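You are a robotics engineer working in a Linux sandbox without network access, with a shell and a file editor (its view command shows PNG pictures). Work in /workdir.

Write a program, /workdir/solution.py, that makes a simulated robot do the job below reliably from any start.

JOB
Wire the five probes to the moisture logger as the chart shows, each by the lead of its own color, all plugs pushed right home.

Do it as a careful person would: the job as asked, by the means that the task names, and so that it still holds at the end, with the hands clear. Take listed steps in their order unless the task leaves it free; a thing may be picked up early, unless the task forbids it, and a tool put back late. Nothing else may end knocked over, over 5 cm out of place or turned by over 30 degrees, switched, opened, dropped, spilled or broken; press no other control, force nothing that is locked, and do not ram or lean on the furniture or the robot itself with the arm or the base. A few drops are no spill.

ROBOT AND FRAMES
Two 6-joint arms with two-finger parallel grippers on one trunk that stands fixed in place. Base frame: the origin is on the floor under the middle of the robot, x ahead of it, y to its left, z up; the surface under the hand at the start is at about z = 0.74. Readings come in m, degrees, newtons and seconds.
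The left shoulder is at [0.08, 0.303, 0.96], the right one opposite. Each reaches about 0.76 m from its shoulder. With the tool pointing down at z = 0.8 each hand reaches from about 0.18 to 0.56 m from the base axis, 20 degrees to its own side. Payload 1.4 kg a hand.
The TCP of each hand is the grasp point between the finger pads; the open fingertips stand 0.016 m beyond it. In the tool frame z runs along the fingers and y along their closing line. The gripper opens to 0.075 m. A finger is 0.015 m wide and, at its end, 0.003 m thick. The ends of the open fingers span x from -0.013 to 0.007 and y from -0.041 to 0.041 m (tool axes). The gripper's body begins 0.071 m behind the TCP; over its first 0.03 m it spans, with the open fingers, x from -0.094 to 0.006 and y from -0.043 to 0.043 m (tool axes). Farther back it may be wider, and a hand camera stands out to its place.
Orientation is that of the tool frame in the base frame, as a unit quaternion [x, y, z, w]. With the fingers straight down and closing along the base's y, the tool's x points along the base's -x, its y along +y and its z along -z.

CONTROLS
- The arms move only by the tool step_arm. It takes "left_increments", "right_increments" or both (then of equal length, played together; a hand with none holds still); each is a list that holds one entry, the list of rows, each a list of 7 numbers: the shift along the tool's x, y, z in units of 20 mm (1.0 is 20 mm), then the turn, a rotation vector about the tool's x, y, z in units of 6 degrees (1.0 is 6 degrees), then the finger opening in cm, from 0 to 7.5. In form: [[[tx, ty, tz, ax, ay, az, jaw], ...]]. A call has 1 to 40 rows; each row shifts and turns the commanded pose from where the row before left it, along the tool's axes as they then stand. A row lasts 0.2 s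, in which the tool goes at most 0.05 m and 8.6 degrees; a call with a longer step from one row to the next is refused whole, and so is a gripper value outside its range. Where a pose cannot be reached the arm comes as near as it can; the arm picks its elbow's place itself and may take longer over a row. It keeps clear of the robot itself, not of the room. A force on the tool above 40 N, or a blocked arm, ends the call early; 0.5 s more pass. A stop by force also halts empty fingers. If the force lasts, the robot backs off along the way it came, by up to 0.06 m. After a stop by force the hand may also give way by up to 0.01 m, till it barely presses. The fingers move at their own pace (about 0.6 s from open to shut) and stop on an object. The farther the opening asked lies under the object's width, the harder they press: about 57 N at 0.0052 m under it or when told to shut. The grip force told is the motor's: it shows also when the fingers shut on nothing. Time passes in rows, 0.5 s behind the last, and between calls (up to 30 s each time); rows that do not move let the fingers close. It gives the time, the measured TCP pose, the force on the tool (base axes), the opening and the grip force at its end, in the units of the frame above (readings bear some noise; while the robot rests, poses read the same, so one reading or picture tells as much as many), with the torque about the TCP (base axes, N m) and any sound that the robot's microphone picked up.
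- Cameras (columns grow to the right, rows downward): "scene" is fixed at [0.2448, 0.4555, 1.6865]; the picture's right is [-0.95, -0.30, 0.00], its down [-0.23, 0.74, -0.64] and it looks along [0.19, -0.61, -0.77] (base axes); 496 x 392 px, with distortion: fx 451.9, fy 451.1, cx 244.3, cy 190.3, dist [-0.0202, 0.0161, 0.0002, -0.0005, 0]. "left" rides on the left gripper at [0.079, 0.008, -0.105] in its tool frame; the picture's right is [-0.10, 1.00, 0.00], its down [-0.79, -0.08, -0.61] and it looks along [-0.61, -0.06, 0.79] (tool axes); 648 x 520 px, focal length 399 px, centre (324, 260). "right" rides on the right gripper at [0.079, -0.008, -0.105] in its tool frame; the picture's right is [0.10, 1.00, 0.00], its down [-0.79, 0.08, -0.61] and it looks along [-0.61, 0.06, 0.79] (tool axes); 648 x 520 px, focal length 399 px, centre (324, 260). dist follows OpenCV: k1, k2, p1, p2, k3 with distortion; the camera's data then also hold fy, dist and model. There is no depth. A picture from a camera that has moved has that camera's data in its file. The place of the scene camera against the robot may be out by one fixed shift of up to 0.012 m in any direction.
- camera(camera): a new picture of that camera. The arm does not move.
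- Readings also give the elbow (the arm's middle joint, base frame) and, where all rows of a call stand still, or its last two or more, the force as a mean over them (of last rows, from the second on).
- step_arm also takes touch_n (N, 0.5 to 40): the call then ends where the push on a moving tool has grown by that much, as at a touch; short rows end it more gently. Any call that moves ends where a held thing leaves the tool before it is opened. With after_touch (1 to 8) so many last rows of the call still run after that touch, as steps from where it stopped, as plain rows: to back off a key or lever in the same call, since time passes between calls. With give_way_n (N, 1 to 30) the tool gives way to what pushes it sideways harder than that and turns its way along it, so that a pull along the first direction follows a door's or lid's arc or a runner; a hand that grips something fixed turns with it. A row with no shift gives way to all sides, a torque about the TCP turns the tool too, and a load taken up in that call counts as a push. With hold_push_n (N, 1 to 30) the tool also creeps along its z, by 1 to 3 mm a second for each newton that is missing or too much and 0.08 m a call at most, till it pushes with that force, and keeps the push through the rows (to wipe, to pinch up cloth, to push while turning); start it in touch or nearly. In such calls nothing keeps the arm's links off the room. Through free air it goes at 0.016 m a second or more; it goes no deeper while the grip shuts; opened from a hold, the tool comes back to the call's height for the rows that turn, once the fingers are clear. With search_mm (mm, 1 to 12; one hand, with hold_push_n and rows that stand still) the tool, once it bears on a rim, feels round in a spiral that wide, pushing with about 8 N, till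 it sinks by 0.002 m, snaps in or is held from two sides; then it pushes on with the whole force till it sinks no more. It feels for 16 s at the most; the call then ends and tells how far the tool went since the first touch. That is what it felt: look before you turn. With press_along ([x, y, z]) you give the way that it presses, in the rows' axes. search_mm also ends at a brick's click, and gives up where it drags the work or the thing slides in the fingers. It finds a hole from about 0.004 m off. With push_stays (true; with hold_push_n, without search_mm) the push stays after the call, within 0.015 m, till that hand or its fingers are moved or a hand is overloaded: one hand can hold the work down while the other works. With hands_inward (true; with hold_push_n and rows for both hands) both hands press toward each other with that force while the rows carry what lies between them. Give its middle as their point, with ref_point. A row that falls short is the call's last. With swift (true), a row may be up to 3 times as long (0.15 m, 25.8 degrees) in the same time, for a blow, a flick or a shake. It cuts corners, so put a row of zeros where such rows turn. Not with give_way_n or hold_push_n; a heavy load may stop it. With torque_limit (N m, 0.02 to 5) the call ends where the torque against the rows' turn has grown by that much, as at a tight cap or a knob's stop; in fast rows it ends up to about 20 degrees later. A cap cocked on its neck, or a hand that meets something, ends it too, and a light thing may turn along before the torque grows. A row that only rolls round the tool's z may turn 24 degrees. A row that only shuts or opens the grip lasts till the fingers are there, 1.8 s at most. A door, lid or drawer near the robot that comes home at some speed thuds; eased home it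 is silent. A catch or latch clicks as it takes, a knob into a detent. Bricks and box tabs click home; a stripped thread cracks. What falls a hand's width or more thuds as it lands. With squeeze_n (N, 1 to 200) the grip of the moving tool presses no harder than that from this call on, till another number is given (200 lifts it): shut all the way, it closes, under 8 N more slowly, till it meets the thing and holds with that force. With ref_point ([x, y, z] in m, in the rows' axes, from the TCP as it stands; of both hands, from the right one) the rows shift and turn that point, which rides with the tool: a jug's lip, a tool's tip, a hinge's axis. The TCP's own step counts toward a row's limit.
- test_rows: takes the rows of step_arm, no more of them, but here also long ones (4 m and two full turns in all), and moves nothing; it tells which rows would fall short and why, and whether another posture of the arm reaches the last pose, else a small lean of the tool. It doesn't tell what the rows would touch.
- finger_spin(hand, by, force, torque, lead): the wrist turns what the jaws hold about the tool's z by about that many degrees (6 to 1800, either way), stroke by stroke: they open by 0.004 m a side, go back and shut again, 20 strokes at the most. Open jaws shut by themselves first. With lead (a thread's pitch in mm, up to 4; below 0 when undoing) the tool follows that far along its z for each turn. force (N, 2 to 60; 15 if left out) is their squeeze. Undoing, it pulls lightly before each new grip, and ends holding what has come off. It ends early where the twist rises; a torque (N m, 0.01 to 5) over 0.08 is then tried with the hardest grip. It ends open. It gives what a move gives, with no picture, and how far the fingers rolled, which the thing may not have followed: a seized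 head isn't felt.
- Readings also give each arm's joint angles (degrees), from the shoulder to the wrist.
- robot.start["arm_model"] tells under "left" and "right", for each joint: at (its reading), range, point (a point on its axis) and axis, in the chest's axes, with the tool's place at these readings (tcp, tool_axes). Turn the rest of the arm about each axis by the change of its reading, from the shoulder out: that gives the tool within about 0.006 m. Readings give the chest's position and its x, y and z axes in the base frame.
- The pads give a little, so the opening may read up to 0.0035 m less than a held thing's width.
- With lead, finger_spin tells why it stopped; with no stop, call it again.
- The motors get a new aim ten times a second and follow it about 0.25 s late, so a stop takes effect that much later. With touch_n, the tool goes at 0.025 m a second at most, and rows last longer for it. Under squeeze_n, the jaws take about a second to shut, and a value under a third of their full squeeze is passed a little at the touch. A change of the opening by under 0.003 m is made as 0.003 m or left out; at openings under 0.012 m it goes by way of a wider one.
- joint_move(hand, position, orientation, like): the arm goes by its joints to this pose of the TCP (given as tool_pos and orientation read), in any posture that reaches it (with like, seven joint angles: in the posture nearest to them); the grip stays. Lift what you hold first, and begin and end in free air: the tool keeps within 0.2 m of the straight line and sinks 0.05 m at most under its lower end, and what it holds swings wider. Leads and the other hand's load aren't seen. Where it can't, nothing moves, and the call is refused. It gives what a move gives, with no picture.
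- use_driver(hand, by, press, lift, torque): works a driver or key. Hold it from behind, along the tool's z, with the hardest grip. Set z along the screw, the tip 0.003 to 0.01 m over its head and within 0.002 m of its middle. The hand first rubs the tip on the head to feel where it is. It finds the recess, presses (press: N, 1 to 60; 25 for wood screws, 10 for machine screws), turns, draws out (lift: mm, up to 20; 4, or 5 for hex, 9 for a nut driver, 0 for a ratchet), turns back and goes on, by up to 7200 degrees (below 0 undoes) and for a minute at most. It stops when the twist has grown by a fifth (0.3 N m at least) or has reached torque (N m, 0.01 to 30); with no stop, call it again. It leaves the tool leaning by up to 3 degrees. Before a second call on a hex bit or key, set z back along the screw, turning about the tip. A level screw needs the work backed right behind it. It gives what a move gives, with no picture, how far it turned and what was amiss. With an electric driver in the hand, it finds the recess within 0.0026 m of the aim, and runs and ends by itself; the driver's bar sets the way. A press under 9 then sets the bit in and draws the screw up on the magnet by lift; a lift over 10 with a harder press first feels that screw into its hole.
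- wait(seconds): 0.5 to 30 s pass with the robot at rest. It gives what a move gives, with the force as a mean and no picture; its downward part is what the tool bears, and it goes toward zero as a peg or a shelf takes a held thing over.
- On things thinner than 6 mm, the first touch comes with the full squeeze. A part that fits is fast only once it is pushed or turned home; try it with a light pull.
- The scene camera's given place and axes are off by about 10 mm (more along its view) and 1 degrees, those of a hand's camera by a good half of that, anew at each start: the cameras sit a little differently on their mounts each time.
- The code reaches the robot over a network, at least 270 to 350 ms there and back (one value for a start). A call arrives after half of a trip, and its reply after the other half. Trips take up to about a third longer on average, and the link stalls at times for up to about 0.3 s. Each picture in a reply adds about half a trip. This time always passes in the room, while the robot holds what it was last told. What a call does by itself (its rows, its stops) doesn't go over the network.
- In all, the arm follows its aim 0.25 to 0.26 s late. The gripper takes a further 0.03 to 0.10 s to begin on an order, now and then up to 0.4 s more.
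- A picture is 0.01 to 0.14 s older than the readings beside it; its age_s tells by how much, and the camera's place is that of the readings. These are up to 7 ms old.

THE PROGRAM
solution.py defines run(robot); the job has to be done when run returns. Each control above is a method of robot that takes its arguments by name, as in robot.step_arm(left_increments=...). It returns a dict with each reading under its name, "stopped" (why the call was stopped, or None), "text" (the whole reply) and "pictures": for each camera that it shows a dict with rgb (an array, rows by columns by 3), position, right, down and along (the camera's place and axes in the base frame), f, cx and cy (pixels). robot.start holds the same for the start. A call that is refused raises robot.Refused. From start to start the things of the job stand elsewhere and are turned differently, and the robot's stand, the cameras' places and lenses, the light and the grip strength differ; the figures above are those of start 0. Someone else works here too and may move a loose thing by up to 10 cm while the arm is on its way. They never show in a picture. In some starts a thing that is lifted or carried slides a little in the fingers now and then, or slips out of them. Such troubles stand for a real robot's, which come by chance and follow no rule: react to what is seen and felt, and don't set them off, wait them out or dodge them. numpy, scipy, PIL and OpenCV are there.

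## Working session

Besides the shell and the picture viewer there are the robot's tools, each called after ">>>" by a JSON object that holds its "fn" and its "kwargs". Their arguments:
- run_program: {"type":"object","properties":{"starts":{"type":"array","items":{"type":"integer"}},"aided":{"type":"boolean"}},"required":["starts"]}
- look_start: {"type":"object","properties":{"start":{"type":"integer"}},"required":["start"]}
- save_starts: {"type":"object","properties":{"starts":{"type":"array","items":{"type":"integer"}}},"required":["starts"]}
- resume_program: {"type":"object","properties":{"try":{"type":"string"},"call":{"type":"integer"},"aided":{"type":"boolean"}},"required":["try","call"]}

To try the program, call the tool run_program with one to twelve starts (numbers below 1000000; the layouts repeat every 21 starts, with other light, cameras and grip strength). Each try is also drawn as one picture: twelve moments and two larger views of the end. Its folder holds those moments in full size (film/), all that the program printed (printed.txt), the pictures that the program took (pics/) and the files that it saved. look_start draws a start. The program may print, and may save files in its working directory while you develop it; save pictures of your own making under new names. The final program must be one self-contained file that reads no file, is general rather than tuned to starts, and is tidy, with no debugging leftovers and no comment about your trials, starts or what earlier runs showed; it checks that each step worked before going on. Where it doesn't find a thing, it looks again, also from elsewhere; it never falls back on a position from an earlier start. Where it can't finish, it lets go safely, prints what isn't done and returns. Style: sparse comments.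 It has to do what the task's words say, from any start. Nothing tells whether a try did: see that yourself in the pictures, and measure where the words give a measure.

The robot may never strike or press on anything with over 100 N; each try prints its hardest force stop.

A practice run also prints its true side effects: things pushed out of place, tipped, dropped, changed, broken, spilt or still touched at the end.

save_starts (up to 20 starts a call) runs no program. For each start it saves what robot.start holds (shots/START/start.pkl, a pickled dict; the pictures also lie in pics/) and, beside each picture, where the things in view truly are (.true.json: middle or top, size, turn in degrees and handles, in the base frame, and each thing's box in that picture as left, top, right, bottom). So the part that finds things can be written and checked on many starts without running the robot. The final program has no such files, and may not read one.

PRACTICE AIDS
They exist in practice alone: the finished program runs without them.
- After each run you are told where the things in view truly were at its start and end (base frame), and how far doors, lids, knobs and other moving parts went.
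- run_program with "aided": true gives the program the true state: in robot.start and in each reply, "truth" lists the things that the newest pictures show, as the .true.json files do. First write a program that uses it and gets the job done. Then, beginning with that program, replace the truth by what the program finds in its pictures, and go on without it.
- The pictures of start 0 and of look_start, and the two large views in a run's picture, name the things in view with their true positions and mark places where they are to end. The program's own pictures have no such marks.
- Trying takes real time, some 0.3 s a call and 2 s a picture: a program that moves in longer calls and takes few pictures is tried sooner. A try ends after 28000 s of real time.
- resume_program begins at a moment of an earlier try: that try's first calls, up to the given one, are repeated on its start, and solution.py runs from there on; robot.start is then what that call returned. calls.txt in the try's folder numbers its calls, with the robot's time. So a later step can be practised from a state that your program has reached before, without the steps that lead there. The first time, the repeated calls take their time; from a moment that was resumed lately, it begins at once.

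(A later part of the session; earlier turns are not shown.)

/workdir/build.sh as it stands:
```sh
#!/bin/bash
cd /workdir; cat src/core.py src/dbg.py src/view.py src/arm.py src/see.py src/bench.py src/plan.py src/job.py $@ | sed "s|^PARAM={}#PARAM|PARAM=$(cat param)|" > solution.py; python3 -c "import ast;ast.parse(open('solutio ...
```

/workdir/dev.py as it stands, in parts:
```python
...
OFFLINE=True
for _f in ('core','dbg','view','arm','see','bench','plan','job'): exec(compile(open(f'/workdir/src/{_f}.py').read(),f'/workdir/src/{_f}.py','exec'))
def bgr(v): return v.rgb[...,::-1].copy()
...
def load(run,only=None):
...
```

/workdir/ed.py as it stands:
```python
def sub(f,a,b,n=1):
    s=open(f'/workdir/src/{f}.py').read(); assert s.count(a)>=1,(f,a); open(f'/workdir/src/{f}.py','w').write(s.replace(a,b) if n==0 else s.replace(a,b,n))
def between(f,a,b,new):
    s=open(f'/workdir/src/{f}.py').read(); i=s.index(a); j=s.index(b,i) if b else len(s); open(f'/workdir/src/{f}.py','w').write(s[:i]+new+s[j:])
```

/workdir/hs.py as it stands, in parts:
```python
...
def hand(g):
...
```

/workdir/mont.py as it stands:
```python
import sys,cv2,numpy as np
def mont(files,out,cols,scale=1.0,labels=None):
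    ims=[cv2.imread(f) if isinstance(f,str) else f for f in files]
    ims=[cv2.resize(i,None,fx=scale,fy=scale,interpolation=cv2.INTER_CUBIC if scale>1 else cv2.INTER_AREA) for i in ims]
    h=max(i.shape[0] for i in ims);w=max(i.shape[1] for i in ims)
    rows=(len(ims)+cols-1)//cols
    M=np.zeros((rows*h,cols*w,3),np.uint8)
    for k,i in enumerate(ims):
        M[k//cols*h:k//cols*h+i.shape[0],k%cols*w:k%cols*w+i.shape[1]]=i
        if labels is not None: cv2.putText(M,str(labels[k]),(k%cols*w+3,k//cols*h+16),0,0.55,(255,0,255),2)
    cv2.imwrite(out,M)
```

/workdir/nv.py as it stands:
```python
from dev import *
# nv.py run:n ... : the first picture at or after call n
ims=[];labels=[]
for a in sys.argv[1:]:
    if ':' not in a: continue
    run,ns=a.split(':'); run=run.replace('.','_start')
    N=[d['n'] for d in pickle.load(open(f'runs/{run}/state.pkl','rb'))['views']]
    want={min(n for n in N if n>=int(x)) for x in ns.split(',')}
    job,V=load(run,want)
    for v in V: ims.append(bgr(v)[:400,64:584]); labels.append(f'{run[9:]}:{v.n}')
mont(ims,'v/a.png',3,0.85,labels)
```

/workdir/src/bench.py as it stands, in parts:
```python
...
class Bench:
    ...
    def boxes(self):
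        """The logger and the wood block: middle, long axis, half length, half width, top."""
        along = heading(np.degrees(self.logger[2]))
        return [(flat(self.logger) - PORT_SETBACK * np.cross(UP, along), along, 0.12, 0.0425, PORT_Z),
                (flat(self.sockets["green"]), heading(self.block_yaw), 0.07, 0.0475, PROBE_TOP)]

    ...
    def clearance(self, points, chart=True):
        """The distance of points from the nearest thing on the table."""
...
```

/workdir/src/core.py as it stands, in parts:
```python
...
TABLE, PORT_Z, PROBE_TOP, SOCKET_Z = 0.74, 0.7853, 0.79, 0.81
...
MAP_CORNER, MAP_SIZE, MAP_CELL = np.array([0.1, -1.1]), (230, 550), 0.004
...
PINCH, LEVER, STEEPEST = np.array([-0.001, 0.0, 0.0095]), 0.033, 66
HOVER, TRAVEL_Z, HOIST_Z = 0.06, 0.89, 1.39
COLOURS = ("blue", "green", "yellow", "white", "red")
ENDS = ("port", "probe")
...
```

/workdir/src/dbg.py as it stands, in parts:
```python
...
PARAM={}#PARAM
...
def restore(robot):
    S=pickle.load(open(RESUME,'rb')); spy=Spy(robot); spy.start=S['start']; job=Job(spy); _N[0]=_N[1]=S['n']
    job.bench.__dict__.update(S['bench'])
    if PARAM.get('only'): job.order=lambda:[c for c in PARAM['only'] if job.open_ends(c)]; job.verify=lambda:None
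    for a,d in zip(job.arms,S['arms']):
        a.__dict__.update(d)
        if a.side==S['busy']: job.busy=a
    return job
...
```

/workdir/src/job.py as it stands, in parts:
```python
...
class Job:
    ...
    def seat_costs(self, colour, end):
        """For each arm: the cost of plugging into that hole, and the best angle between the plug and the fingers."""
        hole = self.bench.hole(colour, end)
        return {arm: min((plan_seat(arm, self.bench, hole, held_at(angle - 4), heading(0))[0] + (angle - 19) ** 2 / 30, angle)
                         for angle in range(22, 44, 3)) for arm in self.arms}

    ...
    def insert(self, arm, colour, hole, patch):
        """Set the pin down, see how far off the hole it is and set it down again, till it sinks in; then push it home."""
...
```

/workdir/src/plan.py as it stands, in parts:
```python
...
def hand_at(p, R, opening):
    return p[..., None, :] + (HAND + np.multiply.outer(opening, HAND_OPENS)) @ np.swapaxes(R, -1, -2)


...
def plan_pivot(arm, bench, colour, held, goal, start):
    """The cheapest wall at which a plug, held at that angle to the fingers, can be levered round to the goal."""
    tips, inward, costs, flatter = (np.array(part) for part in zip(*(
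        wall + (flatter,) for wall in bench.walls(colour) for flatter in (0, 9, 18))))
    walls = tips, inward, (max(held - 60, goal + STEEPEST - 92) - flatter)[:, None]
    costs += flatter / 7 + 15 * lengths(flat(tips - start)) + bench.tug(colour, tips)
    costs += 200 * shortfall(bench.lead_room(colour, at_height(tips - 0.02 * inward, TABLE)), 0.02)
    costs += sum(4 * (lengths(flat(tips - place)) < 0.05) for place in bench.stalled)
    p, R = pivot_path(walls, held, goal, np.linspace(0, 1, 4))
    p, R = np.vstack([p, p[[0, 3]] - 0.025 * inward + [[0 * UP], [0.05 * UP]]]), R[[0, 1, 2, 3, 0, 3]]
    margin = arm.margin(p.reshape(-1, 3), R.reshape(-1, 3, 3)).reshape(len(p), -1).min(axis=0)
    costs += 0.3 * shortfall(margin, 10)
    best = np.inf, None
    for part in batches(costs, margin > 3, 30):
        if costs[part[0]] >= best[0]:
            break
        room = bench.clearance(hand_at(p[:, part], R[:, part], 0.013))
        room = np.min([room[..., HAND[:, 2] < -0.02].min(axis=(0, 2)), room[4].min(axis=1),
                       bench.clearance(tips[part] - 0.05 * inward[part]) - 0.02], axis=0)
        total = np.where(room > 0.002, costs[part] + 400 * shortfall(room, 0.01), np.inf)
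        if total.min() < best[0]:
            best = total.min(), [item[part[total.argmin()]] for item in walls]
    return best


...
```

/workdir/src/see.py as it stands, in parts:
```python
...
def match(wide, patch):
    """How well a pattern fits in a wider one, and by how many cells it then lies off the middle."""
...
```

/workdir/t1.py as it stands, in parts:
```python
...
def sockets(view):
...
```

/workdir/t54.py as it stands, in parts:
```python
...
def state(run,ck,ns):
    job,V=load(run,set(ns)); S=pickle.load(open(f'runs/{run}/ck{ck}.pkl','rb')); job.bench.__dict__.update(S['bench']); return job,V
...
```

```bash
cd /workdir && cat > /tmp/e.py <<'EOF'
import sys; sys.path.insert(0,'/workdir')
from ed import *
sub('dbg',"    if PARAM.get('only')","    fix_bench(job.bench)\n    if PARAM.get('only')")
open('/workdir/src/dbg.py','a').write('''def fix_bench(b):
    if b.rim is None and b.ground is not None:
        points = np.dstack(np.meshgrid(*(np.arange(n) * MAP_CELL + c for n, c in zip(MAP_SIZE, MAP_CORNER)), [TABLE], indexing="ij"))
        front = points[(b.ground > 0).argmax(axis=0), np.arange(MAP_SIZE[1])]
        x, y, _ = front[abs(front[:, 1] - b.logger[1]) < 0.4].T
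        b.rim = least_squares(lambda line: np.polyval(line, y) - x, [0, np.median(x)], loss="cauchy", f_scale=0.004).x - [0, 0.005]
        b.home = b.boxes()[0][0]
''')
EOF
python3 /tmp/e.py; cat > t62.py <<'EOF'
from dev import *
import dev
dev.log=lambda *a:None
def ck(run,n):
    job,V=load(run,set()); S=pickle.load(open(f'runs/{run}/ck{n}.pkl','rb')); job.bench.__dict__.update(S['bench']); job.bench.rim=None; fix_bench(job.bench); return job
if __name__=='__main__':
  for run in sys.argv[1:]:
    ns=sorted(int(os.path.basename(f)[2:-4]) for f in glob.glob(f'runs/{run}/ck*.pkl'))
    for n in ns:
        S=pickle.load(open(f'runs/{run}/ck{n}.pkl','rb'))['bench']
        if ('green','port') in S['seated'] and ('green','probe') not in S['seated']: break
    else: print(run,'none'); continue
    job=ck(run,n); b=job.bench; print('==',run,n,(b.logger*1000).round(),(b.rim*1000).round(),b.sockets['green']*1000)
    t=time.time()
    for arm,(c,goal) in job.seat_costs('green','probe').items():
        if c<50:
            cost,w=plan_pivot(arm,b,'green',75,goal,b.sockets['green']); print(arm.side,round(c,1),goal,round(cost,1),w and (w[0]*1000,w[1][:2]*100,w[2]))
    print(round(time.time()-t,2))
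EOF
python3 t62.py 044_start111 044_start112 044_start113 034_start44 034_start47 034_start54 $(cd runs; ls -d 03[0-3]_* | head -12)
```

```text
== 044_start111 492 [  425.  -222. -1557.] [  7. 335.] [544.3  82.6 810. ]
left 2.5 22 10.7 (array([ 334.5, -102.4,  726. ]), array([96.8, 25.2]), array([15]))
right 24.6 40 3.3 (array([ 419.3, -102.4,  749. ]), array([   1.3, -100. ]), array([15]))
0.11
== 044_start112 704 [  379.  -225. -1527.] [-19. 279.] [515.8  60.6 810. ]
left 0.5 22 10.1 (array([278.2,  14.7, 726. ]), array([96.1, 27.7]), array([15]))
right 14.6 34 3.3 (array([ 369.5, -105.5,  749. ]), array([  4.3, -99.9]), array([15]))
0.12
== 044_start113 350 [  386.  -211. -1651.] [-16. 288.] [527. 100. 810.]
left 0.5 22 10.5 (array([287.2,  29. , 726. ]), array([96.2, 27.5]), array([15]))
right 25.0 40 3.5 (array([391.4, -91.4, 749. ]), array([ -8.1, -99.7]), array([15]))
0.11
== 034_start44 473 [  385.  -276. -1589.] [  9. 283.] [506.1  38.4 810. ]
left 0.8 22 10.3 (array([282.7, -75.4, 726. ]), array([96.8, 25. ]), array([15]))
right 8.0 28 3.4 (array([ 382.7, -155.5,  749. ]), array([  -1.8, -100. ]), array([15]))
0.11
== 034_start47 978 [  402.  -227. -1488.] [-13. 327.] [516.5 103.1 810. ]
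left 0.5 22 10.3 (array([327.6, -67.1, 726. ]), array([96.3, 27.1]), array([15]))
right 23.3 40 3.7 (array([ 387.9, -107.5,  749. ]), array([  8.2, -99.7]), array([15]))
0.11
== 034_start54 605 [  433.  -208. -1548.] [ -4. 327.] [537.4  96.1 810. ]
left 0.5 22 10.5 (array([327.6, -47.6, 726. ]), array([96.5, 26.2]), array([15]))
right 27.2 43 3.2 (array([425.9, -87.7, 749. ]), array([   2.2, -100. ]), array([17]))
0.12
030_start1 none
031_start1 none
032_start1 none
033_start1 none
```

```bash
cd /workdir && echo "{'resume':'/workdir/runs/044_start112/ck312.pkl','limit':560,'only':['green']}" > param; ./build.sh
```

```text
(no output)
```

>>> {"fn": "resume_program", "kwargs": {"try": "044_start112", "call": 312, "aided": true}}

```text
start 112: the program ran to its end; ended at 971 s after 113 calls; force stops 0; side effects: none; picture: runs/049_start112/film.png
truly, at the start (base frame, m): blue probe lead middle [0.314, -0.591, 0.742]; blue probe plug middle [0.335, -0.465, 0.746], turned -21.0 degrees; blue probe plug middle [0.38, -0.482, 0.746], turned -21.0 degrees; green probe lead middle [0.679, -0.357, 0.743]; green probe plug middle [0.65, -0.232, 0.746], turned 165.0 degrees; green probe plug middle [0.698, -0.23, 0.746], turned 174.0 degrees; yellow probe lead middle [0.312, -0.033, 0.742]; yellow probe plug middle [0.321, 0.095, 0.746], turned -15.0 degrees; yellow probe plug middle [0.367, 0.082, 0.746], turned -15.0 degrees; white probe lead middle [0.572, 0.126, 0.743]; white probe plug middle [0.488, 0.19, 0.746], turned 137.0 degrees; white probe plug middle [0.529, 0.164, 0.747], turned -156.0 degrees; red probe lead middle [0.595, -0.511, 0.743]; red probe plug middle [0.641, -0.392, 0.746], turned -6.0 degrees; red probe plug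 middle [0.682, -0.418, 0.746], turned 137.0 degrees; door slab core middle [0.506, -0.373, 0.775], turned -98.0 degrees
truly, at the end (base frame, m): blue probe lead middle [0.486, -0.147, 0.821]; blue probe plug middle [0.382, -0.141, 0.797], turned -54.0 degrees; blue probe plug middle [0.507, -0.092, 0.822], turned -44.0 degrees; green probe lead middle [0.475, -0.059, 0.831]; green probe plug middle [0.384, -0.186, 0.797], turned 0.0 degrees; green probe plug middle [0.523, 0.051, 0.823], turned -133.0 degrees; yellow probe lead middle [0.505, -0.294, 0.828]; yellow probe plug middle [0.506, -0.374, 0.822], turned 58.0 degrees; yellow probe plug middle [0.385, -0.231, 0.797], turned 61.0 degrees; white probe lead middle [0.572, 0.126, 0.743]; white probe plug middle [0.488, 0.19, 0.746], turned 137.0 degrees; white probe plug middle [0.529, 0.164, 0.747], turned -156.0 degrees; red probe lead middle [0.547, -0.51, 0.747]; red probe plug middle [0.563, -0.383, 0.746], turned -178.0 degrees; air probe stand middle [0.48, -0.546, 0.775], turned -101.0 degrees
Not done: the white lead is not in its port.
Not done: the white lead is not in its probe.
Not done: the red lead is not in its port.
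Not done: the red lead is not in its probe.
```

```bash
cd /workdir; python3 dg.py 049_start112; grep -n -A22 '^wall' runs/049_start112/log.txt | tail -28 | cut -c1-200
```

```text
== runs/049_start112
312 g (645,-227>92)(693,-225>92)v1 port:8.4 GR[24,-6,22][-1,3,0][-1,1,1] 64 W|10|10|12 20 HO 20 Ht1...pppp SEATED
364 g (360,114>95)v1 probe:-1.8 GL[0,0,15][-3,-2,2][-2,-4,2] 67 W REACH@383 63 W REACH@387 67 W REACH@391 63 W|10|14 14 13 Ht3... SEATED
121:wall [ 282.  -185.3  726. ] [100.    1.9] [2.5] goal 22 deeper 0
122-#390 left t 905.4 p [ 231.6 -186.1  808.3] lag [-0.4  1.4 -1.5 -0.7  0.6 -0.6] F [-3.9 13.1 -1.1] open 11.7 49.8 elbow 44.0 43.8 
123-#391 left t 906.5 p [ 231.8 -186.2  808.3] lag [-1.3  6.4  4.3 -9.5  0.6 -1.5] F [-3.8 13.2 -0.7] open 11.7 49.7 elbow 44.0 43.7 ["left hand out of reach, approached as far as the arm can: row 1 (
124-#393 pic left p [ 231.  -186.9  808.8]
125-  held 393 green alpha 63.5 [ 3.6 -0.1] score 8.5 TRUE 76/110
126:wall [ 329.6 -167.2  749. ] [99.9  4.3] [-1.5] goal 22 deeper 0
127-#394 left t 910.1 p [ 277.8 -162.3  819.3] lag [-0.2 -1.9  0.   0.1  0.8 -0.7] F [ 0.2 -1.3 -3. ] open 11.7 50.2 elbow 45.5 45.4 
128-#395 left t 912.0 p [ 287.  -167.1  771.7] lag [-0.3  1.1  1.1 -1.7  0.6 -0.5] F [-0.7 -1.8  2.8] open 11.7 50.1 elbow 50.0 49.6 
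129-#396 left t 913.9 p [ 287.  -167.3  767.3] lag [-0.3  1.3 -0.4  0.   0.6 -0.5] F [-1.   0.8  1.7] open 12.6 5.0 elbow 51.1 51.1 
130-#397 left t 916.6 p [ 305.8 -168.5  784.3] lag [-1.2  0.6 -0.5 -1.1  2.3 -0.5] F [-7.4  9.8  0. ] open 12.6 4.0 elbow 40.0 39.8 
131-  stage [10.   4.8 -0. ]
132-#398 left t 919.1 p [ 316.6 -168.2  787.7] lag [-0.2 -1.2  0.3 -1.4  2.4  0.3] F [ 2.6 -8.6  0.1] open 12.6 3.5 elbow 39.3 39.7 
133-  stage [14.8 -1.1 -2. ]
134-#399 left t 920.1 p [ 308.4 -166.1  780.5] lag [ 0.4 -2.5  1.7 -1.2  0.6  0.7] F [  5.8 -12.7  -0.8] open 12.6 4.0 elbow 42.1 41.9 
135-#400 left t 921.4 p [ 309.3 -165.1  780.4] lag [ 0.1 -1.8  0.2 -0.1  0.6  0.5] F [  5.4 -13.2  -1.7] open 11.7 52.0 elbow 43.5 43.4 
136-#401 left t 923.5 p [ 287.9 -171.6  851.4] lag [ 0.3 -1.9  0.3  0.4 -0.7  0.4] F [ 2.3 -5.2 -1.3] open 11.7 51.9 elbow 35.4 35.5 
137-#402 pic left p [ 287.9 -171.6  851.4]
138-  held 402 green alpha 14.0 [ 1.2 -0.1] score 9.4 TRUE -16/12
139-#403 left t 933.1 p [504.   70.8 913. ] lag [-0.4  0.5 -0.9 -0.2 -0.6  1.4] F [ 3.4 -0.8  1.8] open 11.4 51.8 elbow 39.8 40.0 
140-#404 left t 934.8 p [510.9  61.9 871.1] lag [-0.3  1.1 -0.1 -0.3 -0.4  0.4] F [ 1.1 -0.8  1.8] open 11.4 51.2 elbow 41.0 41.2 
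141-#405 pic left p [510.9  61.9 871.1]
142-  held 405 green alpha 13.0 [ 0.9 -0.3] score 7.3 TRUE 10/16
143-  hole 405 [-1.5 -2.   0. ] seat 2.7 roll 0.0 true [0.52, 0.054, 0.861] tilt 3 yaw -133.0
144-#406 left t 937.1 p [517.4  59.  860.6] lag [-0.3  1.7 -1.9  0.2 -0.5 -0.4] F [-12.3   5.6  -1.3] open 11.4 51.7 elbow 39.0 38.9 
145-#407 left t 938.6 p [512.6  60.9 846.7] lag [-0.1  2.4 -1.3  0.3 -0.2 -0.2] F [ 0.6 -1.1  2.7] open 11.4 52.7 elbow 40.0 40.0 
146-#408 left t 940.1 p [512.8  60.7 844.9] lag [ 0.   2.3 -0.1  0.1  0.1 -0. ] F [ 9.3 -5.3  7.7] open 11.4 51.8 elbow 40.0 39.9 
147-#409 pic left p [512.8  60.7 844.9]
148-  offset 409 [-3.2  0.9] score 0.53 shift [-0.2  0.1] tip [ 0.   1.  -3.6] true [0.522, 0.053, 0.836] tilt 2 yaw -133.0
```

```bash
cd /workdir && grep -n -B3 -A1 'out of reach' runs/049_start112/log.txt | cut -c1-700; grep -n '^wall' runs/049_start112/log.txt; python3 nv.py 049.112:385,389,393
```

```text
110-  held 381 green alpha 67.0 [ 3.9 -0.2] score 8.8 TRUE 74
111-wall [278.2  14.7 726. ] [96.1 27.7] [15.] goal 22 deeper 0
112-#382 left t 889.2 p [233.    2.  809.2] lag [-0.1  1.   0.4 -0.3 -0.8 -0.6] F [ 0.8 -0.3  2.9] open 11.7 50.0 elbow 109.5 109.5 
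113:#383 left t 890.5 p [236.3   4.2 792.5] lag [-1.6  7.2  2.3 -8.7 -0.7 -1.4] F [-0.2 -0.8  2.8] open 11.7 49.9 elbow 110.2 110.2 ["left hand out of reach, approached as far as the arm can: row 2 (row 2: the arm would meet the robot's body; short by 0.015 m and 0.0 degrees)"]
114-#385 pic left p [234.7   2.3 792.6]
115-  held 385 green alpha 63.5 [3.6 0.3] score 8.3 TRUE 76
116-wall [ 280.5 -105.3  726. ] [100.    1.9] [7.5] goal 22 deeper 0
117-#386 left t 898.3 p [ 230.7 -108.2  812.1] lag [ 0.1  1.1  1.  -0.9  0.7 -0.5] F [ 0.9 -0.8  1.8] open 11.7 49.9 elbow 79.9 79.8 
118:#387 left t 899.4 p [ 232.2 -109.   809.6] lag [-1.6  7.8  3.  -9.1  0.7 -1.3] F [ 0.7 -1.7  2.3] open 11.7 50.5 elbow 80.2 80.2 ["left hand out of reach, approached as far as the arm can: row 1 (row 1: the arm would meet the robot's body; short by 0.007 m and 0.0 degrees)"]
119-#389 pic left p [ 231.9 -109.5  809.9]
120-  held 389 green alpha 67.5 [ 3.6 -0.2] score 9.2 TRUE 76/120
121-wall [ 282.  -185.3  726. ] [100.    1.9] [2.5] goal 22 deeper 0
122-#390 left t 905.4 p [ 231.6 -186.1  808.3] lag [-0.4  1.4 -1.5 -0.7  0.6 -0.6] F [-3.9 13.1 -1.1] open 11.7 49.8 elbow 44.0 43.8 
123:#391 left t 906.5 p [ 231.8 -186.2  808.3] lag [-1.3  6.4  4.3 -9.5  0.6 -1.5] F [-3.8 13.2 -0.7] open 11.7 49.7 elbow 44.0 43.7 ["left hand out of reach, approached as far as the arm can: row 1 (row 1: the arm would meet the robot's body; short by 0.021 m and 2.0 degrees)"]
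124-#393 pic left p [ 231.  -186.9  808.8]
25:wall [ 379.9 -345.2  749. ] [-4.3 99.9] [12.4] goal 22 deeper 0
111:wall [278.2  14.7 726. ] [96.1 27.7] [15.] goal 22 deeper 0
116:wall [ 280.5 -105.3  726. ] [100.    1.9] [7.5] goal 22 deeper 0
121:wall [ 282.  -185.3  726. ] [100.    1.9] [2.5] goal 22 deeper 0
126:wall [ 329.6 -167.2  749. ] [99.9  4.3] [-1.5] goal 22 deeper 0
```

View /workdir/v/a.png

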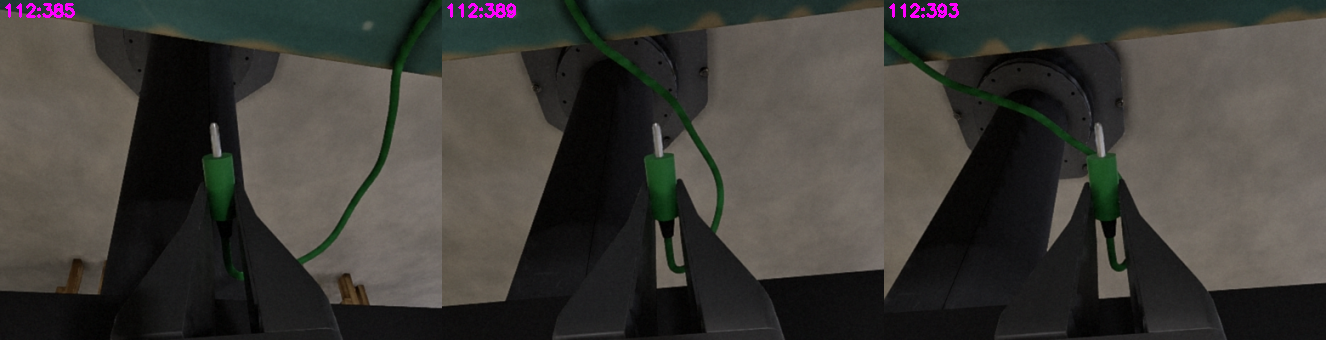

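```bash
cd /workdir && cat > /tmp/e.py <<'EOF'
import sys; sys.path.insert(0,'/workdir')
from ed import *
sub('plan','''        room = bench.clearance(hand_at(p[:, part], R[:, part], 0.013))
''','''        hand = hand_at(p[:, part], R[:, part], 0.013)
        room = np.minimum(bench.clearance(hand), hand[..., 0] - BODY_FRONT)
''')
sub('core','HOVER, TRAVEL_Z, HOIST_Z = 0.06, 0.89, 1.39','HOVER, TRAVEL_Z, HOIST_Z, BODY_FRONT = 0.06, 0.89, 1.39, 0.155')
EOF
python3 /tmp/e.py; python3 t62.py 044_start111 044_start112 044_start113 034_start44 034_start47 034_start54; echo "{'limit':1400}" > param; ./build.sh; grep -n "log(\|trace(\|checkpoint(" src/{view,arm,see,bench,plan,job}.py | grep -v '^\S*\s*log(' | cut -c1-160
```

```text
== 044_start111 492 [  425.  -222. -1557.] [  7. 335.] [544.3  82.6 810. ]
left 2.5 22 10.7 (array([ 334.5, -102.4,  726. ]), array([96.8, 25.2]), array([15]))
right 24.6 40 3.3 (array([ 419.3, -102.4,  749. ]), array([   1.3, -100. ]), array([15]))
0.12
== 044_start112 704 [  379.  -225. -1527.] [-19. 279.] [515.8  60.6 810. ]
left 0.5 22 11.8 (array([ 329.6, -167.2,  749. ]), array([99.9,  4.3]), array([-3]))
right 14.6 34 3.3 (array([ 369.5, -105.5,  749. ]), array([  4.3, -99.9]), array([15]))
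0.12
== 044_start113 350 [  386.  -211. -1651.] [-16. 288.] [527. 100. 810.]
left 0.5 22 11.0 (array([409.7, -92.9, 749. ]), array([-33.6, -94.2]), array([-3]))
right 25.0 40 3.5 (array([391.4, -91.4, 749. ]), array([ -8.1, -99.7]), array([15]))
0.12
== 034_start44 473 [  385.  -276. -1589.] [  9. 283.] [506.1  38.4 810. ]
left 0.8 22 inf None
right 8.0 28 3.4 (array([ 382.7, -155.5,  749. ]), array([  -1.8, -100. ]), array([15]))
0.11
== 034_start47 978 [  402.  -227. -1488.] [-13. 327.] [516.5 103.1 810. ]
left 0.5 22 10.3 (array([327.6, -67.1, 726. ]), array([96.3, 27.1]), array([15]))
right 23.3 40 3.7 (array([ 387.9, -107.5,  749. ]), array([  8.2, -99.7]), array([15]))
0.11
== 034_start54 605 [  433.  -208. -1548.] [ -4. 327.] [537.4  96.1 810. ]
left 0.5 22 10.5 (array([327.6, -47.6, 726. ]), array([96.5, 26.2]), array([15]))
right 27.2 43 3.2 (array([425.9, -87.7, 749. ]), array([   2.2, -100. ]), array([17]))
0.12
src/view.py:11:        self.tone = np.log(cv2.GaussianBlur(self.rgb.astype(np.float32), (0, 0), 0.7) + 8)
src/arm.py:47:        trace(view)
src/arm.py:69:            trace(self, reply)
src/see.py:258:    tint, light = np.clip(view.tint(colour), 0, 1), np.log(np.exp(view.bright) - 5)
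src/bench.py:264:        for arm in arms: log(arm.side, np.degrees(arm.errors[:6]), arm.errors[6:9] * 1000, np.degrees(arm.errors[9:12]), arm.errors[12:] * 1000
src/job.py:641:            checkpoint(self)
```

```bash
cd /workdir && cat > t63.py <<'EOF'
from dev import *
import dev,re
dev.log=lambda *a:None
best={}
for f in sorted(glob.glob('runs/*/state.pkl')):
    m=re.match(r'runs/(\d+)_start(\d+)',f)
    if int(m.group(1))>=14: best.setdefault(int(m.group(2))%21,[]).append(f[5:-10])
for lay in sorted(best):
    for run in best[lay][::-1]:
        try:
            job,V=load(run,set()); b=job.bench
            if b.ground is None or len(b.sockets)<5: continue
        except Exception as e: continue
        cks=sorted(glob.glob(f'runs/{run}/ck*.pkl'),key=lambda f:int(os.path.basename(f)[2:-4]))
        if cks:
            S=pickle.load(open(cks[0],'rb'))['bench']; b.logger=S['logger']; b.sockets=S['sockets']
        b.rim=None; fix_bench(b); b.wiring=dict(blue=0,green=1,yellow=2,white=3,red=4)
        b.plugs={c:[] for c in COLOURS}; b.cords={c:np.zeros((0,3)) for c in COLOURS}; b.stalled=[]
        out=''
        for colour in ('green','white'):
          b.seated={(c,e) for c in ('blue','yellow') for e in ENDS}|{(colour,'port')}
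          out+=f' | {colour} {(b.sockets[colour][:2]*1000).round()}'
          for arm,(c,goal) in job.seat_costs(colour,'probe').items():
            if c<50:
                cost,w=plan_pivot(arm,b,colour,75,goal,b.sockets[colour]); out+=f' {arm.side[0]} {c:.0f}/{goal}+{cost:.0f} '+('' if w is None else 'rim' if w[0][2]<TABLE else str((w[1][:2]*100).round()))
        print(lay,run,(b.logger[:2]*1000).round(),round(b.rim[1]*1000),out); break
EOF
python3 t63.py
```

```text
0 026_start0 [ 379. -269.] 284  | green [504.  12.] l 3/25+inf  r 4/25+3 [   2. -100.] | white [ 482. -574.] r 1/22+3 [ -2. 100.]
1 033_start1 [ 384. -212.] 280  | green [503.  97.] l 0/22+13 [97. 24.] r 19/37+3 [  -2. -100.] | white [ 458. -503.] r 1/22+3 [  2. 100.]
2 034_start44 [ 385. -276.] 283  | green [506.  38.] l 1/22+inf  r 8/28+3 [  -2. -100.] | white [ 501. -548.] r 1/22+3 [  2. 100.]
3 026_start3 [ 387. -222.] 288  | green [508. 100.] l 0/22+14 [96. 29.] r 20/37+4 [   3. -100.] | white [ 488. -541.] r 1/22+3 [ -3. 100.]
4 021_start4 [ 370. -219.] 274  | green [501.  68.] l 1/22+11 [100.   0.] r 11/31+3 [   0. -100.] | white [ 494. -511.] r 1/22+3 [ -0. 100.]
5 043_start47 [ 431. -226.] 327  | green [517. 103.] l 0/22+10 rim r 23/40+3 [  -2. -100.] | white [ 515. -485.] r 0/22+2 [  2. 100.]
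6 044_start111 [ 425. -222.] 335  | green [544.  83.] l 3/22+11 rim r 25/40+3 [   1. -100.] | white [ 520. -511.] r 0/22+3 [ -1. 100.]
7 049_start112 [ 379. -225.] 279  | green [516.  61.] l 1/22+12 [100.   4.] r 15/34+3 [   4. -100.] | white [ 480. -542.] r 1/22+3 [ -4. 100.]
8 044_start113 [ 386. -211.] 288  | green [527. 100.] l 0/22+11 [-34. -94.] r 25/40+4 [  -8. -100.] | white [ 498. -523.] r 1/22+3 [  8. 100.]
9 023_start9 [ 377. -238.] 284  | green [510.  64.] l 1/22+14 [100.   3.] r 11/31+3 [   3. -100.] | white [ 495. -514.] r 1/22+3 [ -3. 100.]
10 026_start10 [ 390. -261.] 292  | green [504.  63.] l 1/22+15 [100.   6.] r 12/31+4 [   6. -100.] | white [ 484. -586.] r 1/22+3 [ -6. 100.]
11 023_start11 [ 377. -220.] 281  | green [503.  69.] l 1/22+13 [100.   1.] r 12/31+3 [   1. -100.] | white [ 466. -505.] r 1/22+3 [ -1. 100.]
12 034_start54 [ 433. -208.] 327  | green [537.  96.] l 0/22+11 rim r 27/43+3 [   2. -100.] | white [ 552. -498.] r 2/22+3 [ -2. 100.]
13 022_start13 [ 375. -218.] 281  | green [517.  63.] l 1/22+12 [100.   1.] r 14/34+3 [   1. -100.] | white [ 468. -522.] r 1/22+3 [ -1. 100.]
14 025_start35 [ 444. -212.] 347  | green [546. 112.] l 0/22+10 rim | white [ 569. -519.] r 8/28+3 [ -2. 100.]
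15 026_start15 [379. 303.] 285  | green [482. 619.] l 1/22+3 [   7. -100.] | white [514.   4.] l 3/25+3 [ -7. 100.] r 6/28+inf 
16 022_start16 [ 376. -217.] 277  | green [500.  98.] l 0/22+9 [-32. -95.] r 18/37+3 [  -6. -100.] | white [ 457. -533.] r 1/22+3 [  6. 100.]
17 022_start17 [378. 292.] 282  | green [484. 616.] l 3/22+4 [   4. -100.] | white [467. -12.] l 1/22+3 [ -4. 100.] r 1/22+inf 
20 015_start20 [ 388. -212.] 281  | green [492. 116.] l 0/22+12 [100.   0.] r 19/37+4 [   0. -100.] | white [ 476. -522.] r 1/22+3 [ -0. 100.]
```

>>> {"fn": "run_program", "kwargs": {"starts": [109,114]}}

```text
start 109: the program ran to its end; ended at 1681 s after 765 calls; force stops 0; side effects: none; picture: runs/050_start109/film.png
truly, at the start (base frame, m): blue probe lead middle [0.347, -0.551, 0.743]; blue probe plug middle [0.346, -0.423, 0.746], turned -4.0 degrees; blue probe plug middle [0.393, -0.432, 0.746], turned 21.0 degrees; green probe lead middle [0.642, -0.258, 0.743]; green probe plug middle [0.601, -0.137, 0.746], turned 170.0 degrees; green probe plug middle [0.648, -0.13, 0.746], turned 180.0 degrees; yellow probe lead middle [0.396, 0.098, 0.743]; yellow probe plug middle [0.361, 0.221, 0.746], turned 37.0 degrees; yellow probe plug middle [0.409, 0.225, 0.746], turned 17.0 degrees; white probe lead middle [0.655, 0.017, 0.743]; white probe plug middle [0.6, 0.119, 0.746], turned -153.0 degrees; white probe plug middle [0.639, 0.147, 0.746], turned -156.0 degrees; red probe lead middle [0.592, -0.564, 0.743]; red probe plug middle [0.597, -0.436, 0.746], turned 25.0 degrees; red probe plug middle [0.644, -0.447, 0.746], turned 156.0 degrees; moisture logger middle [0.375, -0.22, 0.762], turned -90.0 degrees
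truly, at the end (base frame, m): blue probe lead middle [0.486, -0.146, 0.822]; blue probe plug middle [0.382, -0.131, 0.797], turned -45.0 degrees; blue probe plug middle [0.509, -0.09, 0.823], turned -43.0 degrees; green probe lead middle [0.479, -0.053, 0.835]; green probe plug middle [0.382, -0.175, 0.797], turned -20.0 degrees; green probe plug middle [0.512, 0.066, 0.822], turned -116.0 degrees; yellow probe lead middle [0.466, -0.332, 0.821]; yellow probe plug middle [0.381, -0.221, 0.797], turned -53.0 degrees; yellow probe plug middle [0.51, -0.358, 0.822], turned -164.0 degrees; white probe lead middle [0.48, -0.395, 0.832]; white probe plug middle [0.503, -0.513, 0.822], turned 71.0 degrees; white probe plug middle [0.38, -0.266, 0.797], turned -77.0 degrees; red probe lead middle [0.498, -0.292, 0.823]; red probe plug middle [0.38, -0.31, 0.797], turned -40.0 degrees; red probe plug middle [0.509, -0.236, 0.822], turned -110.0 degrees; long walnut block middle [0.424, 0.645, 0.749], turned -89.0 degrees

start 114: the program ran to its end; ended at 1696 s after 730 calls; force stops 0; side effects: none; picture: runs/050_start114/film.png
truly, at the start (base frame, m): blue probe lead middle [0.323, -0.563, 0.743]; blue probe plug middle [0.339, -0.436, 0.746], turned -13.0 degrees; blue probe plug middle [0.385, -0.451, 0.746], turned 1.0 degrees; green probe lead middle [0.634, -0.32, 0.743]; green probe plug middle [0.603, -0.196, 0.746], turned 166.0 degrees; green probe plug middle [0.651, -0.193, 0.746], turned 175.0 degrees; yellow probe lead middle [0.362, -0.051, 0.743]; yellow probe plug middle [0.322, 0.047, 0.746], turned 124.0 degrees; yellow probe plug middle [0.369, 0.057, 0.746], turned 19.0 degrees; white probe lead middle [0.718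, -0.052, 0.743]; white probe plug middle [0.715, 0.075, 0.746], turned 151.0 degrees; white probe plug middle [0.762, 0.068, 0.746], turned 160.0 degrees; red probe lead middle [0.599, -0.558, 0.743]; red probe plug middle [0.582, -0.431, 0.746], turned 34.0 degrees; red probe plug middle [0.63, -0.434, 0.746], turned 166.0 degrees; moisture logger middle [0.378, -0.23, 0.762], turned -88.0 degrees
truly, at the end (base frame, m): blue probe lead middle [0.499, -0.141, 0.806]; blue probe plug middle [0.408, -0.141, 0.797], turned -57.0 degrees; blue probe plug middle [0.512, -0.086, 0.822], turned -61.0 degrees; green probe lead middle [0.482, -0.049, 0.836]; green probe plug middle [0.401, -0.185, 0.797], turned -3.0 degrees; green probe plug middle [0.511, 0.071, 0.822], turned -130.0 degrees; yellow probe lead middle [0.507, -0.317, 0.821]; yellow probe plug middle [0.5, -0.375, 0.822], turned 16.0 degrees; yellow probe plug middle [0.394, -0.23, 0.797], turned -72.0 degrees; white probe lead middle [0.434, -0.405, 0.812]; white probe plug middle [0.447, -0.487, 0.822], turned 91.0 degrees; white probe plug middle [0.388, -0.274, 0.797], turned 72.0 degrees; red probe lead middle [0.502, -0.308, 0.826]; red probe plug middle [0.381, -0.319, 0.797], turned -62.0 degrees; red probe plug middle [0.5, -0.243, 0.822], turned -34.0 degrees; long walnut block middle [0.352, 0.645, 0.749], turned -91.0 degrees
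```

```bash
cd /workdir; python3 dg.py 050_start109 050_start114; cat runs/050_start1*/printed.txt
```

```text
== runs/050_start109
56 b (336,-425>80)(383,-433>79)v1 port:0.9 GR[0,0,15][-1,-2,1][0,-2,2] 67 W|10|12|15 19 HO 20 H..pp SEATED
101 b (377,-451>-105)v1 probe:2.0 GR[0,0,0][1,2,5][1,2,5] 82 W|10|11|17 26 28 H....pppppp SEATED
156 y (349,219>92)(397,223>91)v1 port:14.4 GR[180,0,-33] unseen[-6,-7,-1][-6,-7,-1] put[367,-400] HO
184 y (366,-446>95)v1 port:-0.2 GR[0,0,15][-2,-3,1][0,-4,2] 67 W|10|12|17 17 HO 19 H....ppp SEATED
243 y (346,-522>-104)v1 probe:0.7 GR[0,0,15][-2,3,4][-1,2,4] 70 W|10|11|16 21 20 H..p SEATED
284 g (591,-141>98)(638,-134>99)v1 port:8.6 GR[0,-6,0][-2,6,4][-3,6,4] 86 W|10|12|17 17 HO 20 H............. 20 20 H...ppppp SEATED
415 g (372,130>98)v1 probe:-0.2 GL[0,0,15][-1,-2,0][-1,-4,0] 71 W|10|16 11 10 H....pp SEATED
466 r (587,-438>77)(633,-449>76)v1 port:11.9 GR[0,-8,-12][1,0,4][1,-3,6] put[367,-400] HO
491 r (371,-440>110)v1 port:2.4 GR[0,0,8][-1,-3,3][-1,-2,3] 74 W|10|11|17 19 HO 20 H...ppp SEATED
543 r v1 probe:inf tr0.32 tr0.42 r (352,-603>-90)v6 probe:3.2 GR[12,0,15][-2,3,3][-2,3,3] 67 W|10|13|16 16 16 H....pp SEATED
605 w (626,145>127)(589,117>125)v1 port:inf GL[0,0,-33] unseen
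611 w (592,118>124)(630,146>126)v1 port:inf GL[0,0,-33] unseen[-1,3,1][-1,3,1] put[380,-40] HO
634 w (380,-3>-107)v1 port:4.8 GR[0,0,0][-1,2,1][0,6,1] 84 W|10|16|22 18 HO 19 H...ppppppppp SEATED
696 w (371,-558>-104)v1 probe:-0.8 GR[0,0,15][-5,3,3][-4,1,3] 75 W|10|12|14 19 20 H....pp SEATED
== runs/050_start114
58 b (328,-447>70)(373,-464>70)v1 port:0.3 GR[0,0,15][-1,-4,1][0,-5,2] 67 W|10|12 26 HO 27 H...ppp SEATED
110 b (383,-471>-107)v1 probe:1.4 GR[0,0,0][0,4,4][0,4,4] 82? W|10|11|17|19 28 25 H..pppppp SEATED
155 y (318,38>98)(367,46>100)v1 port:1.9 GR[-12,0,15][-2,-1,3][-2,-3,3] 67 W|10|13|18 20 HO 19 H...ppp SEATED
210 y (356,-557>-81)v1 probe:3.4 GR[24,0,15][-3,4,1][-3,5,1] 68 W|10|11 23 29 H....p SEATED
254 r (572,-446>84)(619,-450>83)v1 port:8.6 GR[-12,-6,0] unseen[0,-3,2][1,-3,2] 85 W|10|14|18 21 HO 22 H..pppppp SEATED
303 r (412,-619>-76)v1 probe:9.5 GR[180,0,0][0,0,-1][1,-1,-1] put[365,-579]
321 r (383,-557>-104)v1 probe:0.6 GR[0,0,15][-3,1,1][-3,1,1] 71 W|10|9 24 25 H....ppp SEATED
368 g (597,-211>93)(644,-209>95)v1 port:4.3 GR[0,-6,15][-5,-1,3][-5,-2,4] 67 W|10|12|18 24 HO 27 H.....pppp SEATED
432 g (382,151>99)v1 probe:0.1 GL[0,0,15][-2,-1,4][-1,-4,4] 68 W|10|16|20 60 W|10|14|18 24 23 H....pppppppp SEATED
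501 w (712,55>77)(758,46>79)v1 port:inf tr0.44 w (715,56>79)(758,49>81)v3 port:inf DRAG[683,-129,742]
523 w (673,-2>58)(722,-10>52)v1 port:inf tr0.32 w (678,-7>58)(725,-14>58)v3 port:inf GRc[180,0,-36][4,-3,5][5,0,4] HO
555 sock w (520,-666>-27)v1 port:inf GR[180,0,-24] ! replan 3.5[0,-5,2][0,-7,2] put[361,-419] HO
577 logger w (355,-461>45)v1 port:0.4 GR[0,0,15][-2,-5,2][-2,1,2] 67 W|10|11|15 15 HO 15 H...p SEATED
628 w v1 probe:inf tr0.34 tr0.44 w (535,-504>44)v6 probe:inf GR[-144,0,-12][1,-2,3][1,-3,4] put[330,-534]
659 w (357,-505>-56)v1 probe:3.3 GR[36,0,15][-3,4,2][-2,1,3] 79 W|10|10|12 21 sock 21 H- 21 H....pp SEATED
```

```bash
cd /workdir && grep -n 'MOVED\|^calibrated\|^hoist\|^put' runs/050_start114/log.txt | cut -c1-250; python3 - <<'EOF'
import cv2,glob
from mont import mont
f=sorted(glob.glob('/workdir/runs/050_start114/film/*'))
mont([cv2.imread(x) for x in f[-6:]],'v/a.png',3,0.8,[x.split('/')[-1] for x in f[-6:]])
EOF
```

```text
52:calibrated 106 0.46 0.02 [  376.3  -239.1 -1547.7] {'blue': array([508.9, -98. ]), 'green': array([511.1,  60.2]), 'yellow': array([ 491.4, -387.1]), 'white': array([ 492.1, -516.2]), 'red': array([ 493.2, -254.7])}
55:calibrated 164 0.5 0.02 [  375.9  -238.1 -1543.8] {'blue': array([508.1, -96.4]), 'green': array([510.2,  61.4]), 'yellow': array([ 491.4, -386.2]), 'white': array([ 493.2, -514.8]), 'red': array([ 492.9, -253.3])}
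58:calibrated 238 0.61 0.03 [  375.9  -238.6 -1545.3] {'blue': array([508.5, -97. ]), 'green': array([510.6,  61.3]), 'yellow': array([ 491.3, -386.9]), 'white': array([ 493. , -516.1]), 'red': array([ 492.9, -254. ])}
126:hoist [ 373.6 -417.8  740. ] [ 373.6 -566.3  740. ] 12.3 [ -70.7 -107.7]
289:hoist [ 375.9 -508.6  740. ] [ 375.9 -657.1  740. ] 9.6 [  56.7 -101. ]
444:hoist [ 387.7 -599.2  740. ] [ 392.9 -747.6  740. ] 12.2 [-72.1 -82.7]
506:put down 16.6 (array([ 365.6, -579. ,  740. ]), array([-31.8, -94.8]))
630:hoist [384.2  76.6 740. ] [389.4 225.1 740. ] 19.1 [56.7 69.3]
873:hoist [ 391.5 -418.2  740. ] [ 668.1 -668.3  740. ] 17.4 [34.3 26. ]
887:  SOCKET MOVED 557 white [ 468.2 -502.8  810. ]
911:put down 10.0 (array([ 361.5, -419. ,  740. ]), array([ -2.5, 100. ]))
912:hoist [ 361.5 -419.   740. ] [ 638.1 -669.1  740. ] 10.0 [ 11.5 107.7]
925:  LOGGER MOVED [  389.4  -240.3 -1754.8]
964:hoist [ 371.7 -554.8  740. ] [ 366.5 -703.2  740. ] 14.3 [-83.5 -94.7]
1046:put down 15.7 (array([ 330.6, -534.5,  740. ]), array([-50.8, -86.1]))
1096:  SOCKET MOVED 688 white [ 439.  -496.9  810. ]
```

View /workdir/v/a.png

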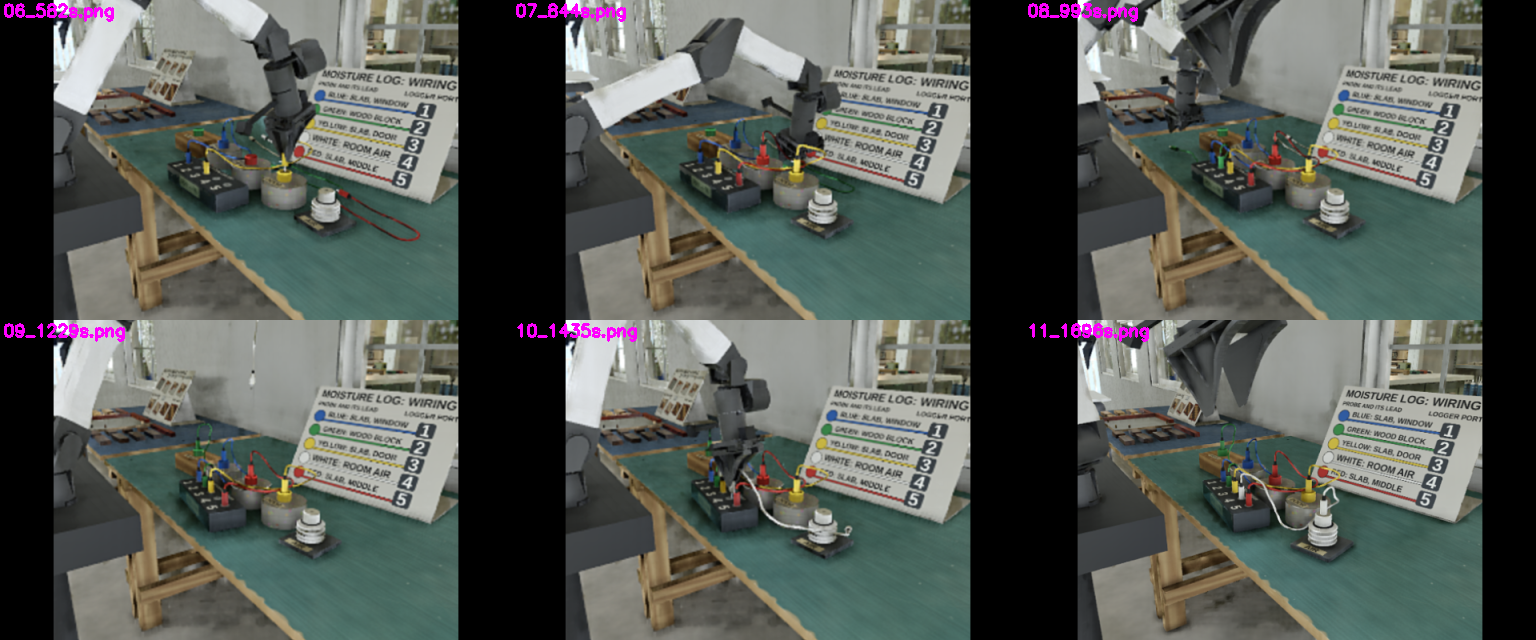

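```bash
cd /workdir && sed -n '1015,1100p' runs/050_start114/log.txt | cut -c1-150 | grep -v '^#.* right t' ; python3 nv.py 050.114:612,630,632,644,661,663,684,688,690
```

```text
#636 pic right p [ 351.9 -305.1 1039.5]
  lid 636 0.49 [-0.8 -2.1] share 0.38
  traced white [632, 634, 636] 169 0.34
#638 pic right p [ 395.5 -451.  1021.4]
#640 pic right p [ 402.2 -515.1 1020.8]
#642 pic right p [ 465.4 -411.  1026.5]
  traced white [632, 634, 636, 638, 640, 642] 268 0.44
located white [ 535.3 -504.6  746.5][71.  70.4] 6 views TRUE 
plan white probe inf
  by plug right [ 535.3 -504.6  746.5] 6.8 22.5
grasp right 0.0065 [ 535.3 -504.6  746.5] cost 6.8 [-144.    0.  -12.] 0.04558353258254707
#645 pic right p [ 517.9 -505.5  808. ]
  seen 645 (array([6.5, 2.3, 0. ]), array([70. , 71.4]))
#647 pic right p [ 534.2 -503.5  781.7]
  seen 647 (array([1.6, 1.8, 0. ]), array([69.2, 72.2]))
  off [ 1.3 -2.4  3.3]
  off3 [ 0.6 -3.1  3.7]
  holds True 0.0115
put down 15.7 (array([ 330.6, -534.5,  740. ]), array([-50.8, -86.1]))
CHECKPOINT 659
#661 pic right p [ 315.9 -495.1  903.2]
located white [ 357.8 -505.1  746.5][ 55.4 -83.2] 1 views TRUE 
    option right [ 357.8 -505.1  746.5] seat 0.5 22 grasp 3.8 usual 4.1 extra 3.3
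plan white probe 3.3
grasp right 0.0065 [ 357.8 -505.1  746.5] cost 3.8 [36.  0. 15.] 0.04558353258254709
#664 pic right p [ 356.  -486.9  812.1]
  seen 664 (array([-4.9,  6.4,  0. ]), array([ 62.8, -77.8]))
#666 pic right p [ 348.5 -491.6  777.8]
  seen 666 (array([-1.5, -1.7,  0. ]), array([ 61.7, -78.7]))
  off [-3.   3.5  2.5]
  off3 [-2.2  0.7  2.6]
  holds True 0.0115
#675 pic right p [ 354.1 -485.3  815.7]
  held 675 white alpha 79.4 [4.8 0.6] score 6.6 
wall [ 363.6 -357.6  749. ] [18.3 98.3] [17.9] goal 22 deeper 0
  stage [10.  -0.  14.3]
  stage [10.   2.2 -1.8]
  stage [12.1 -2.  -2.2]
#686 pic right p [ 355.  -400.8  858.9]
  held 686 white alpha 21.0 [2.4 0.5] score 10.2 
#688 pic right p [ 461.9 -501.7  872.1]
  SOCKET MOVED 688 white [ 439.  -496.9  810. ]
  held 688 white alpha 21.0 [2.4 0.5] score 10.0 
  hole 688 None seat 0.2 roll 0.0 
#690 pic right p [ 464.9 -500.7  968.3]
```

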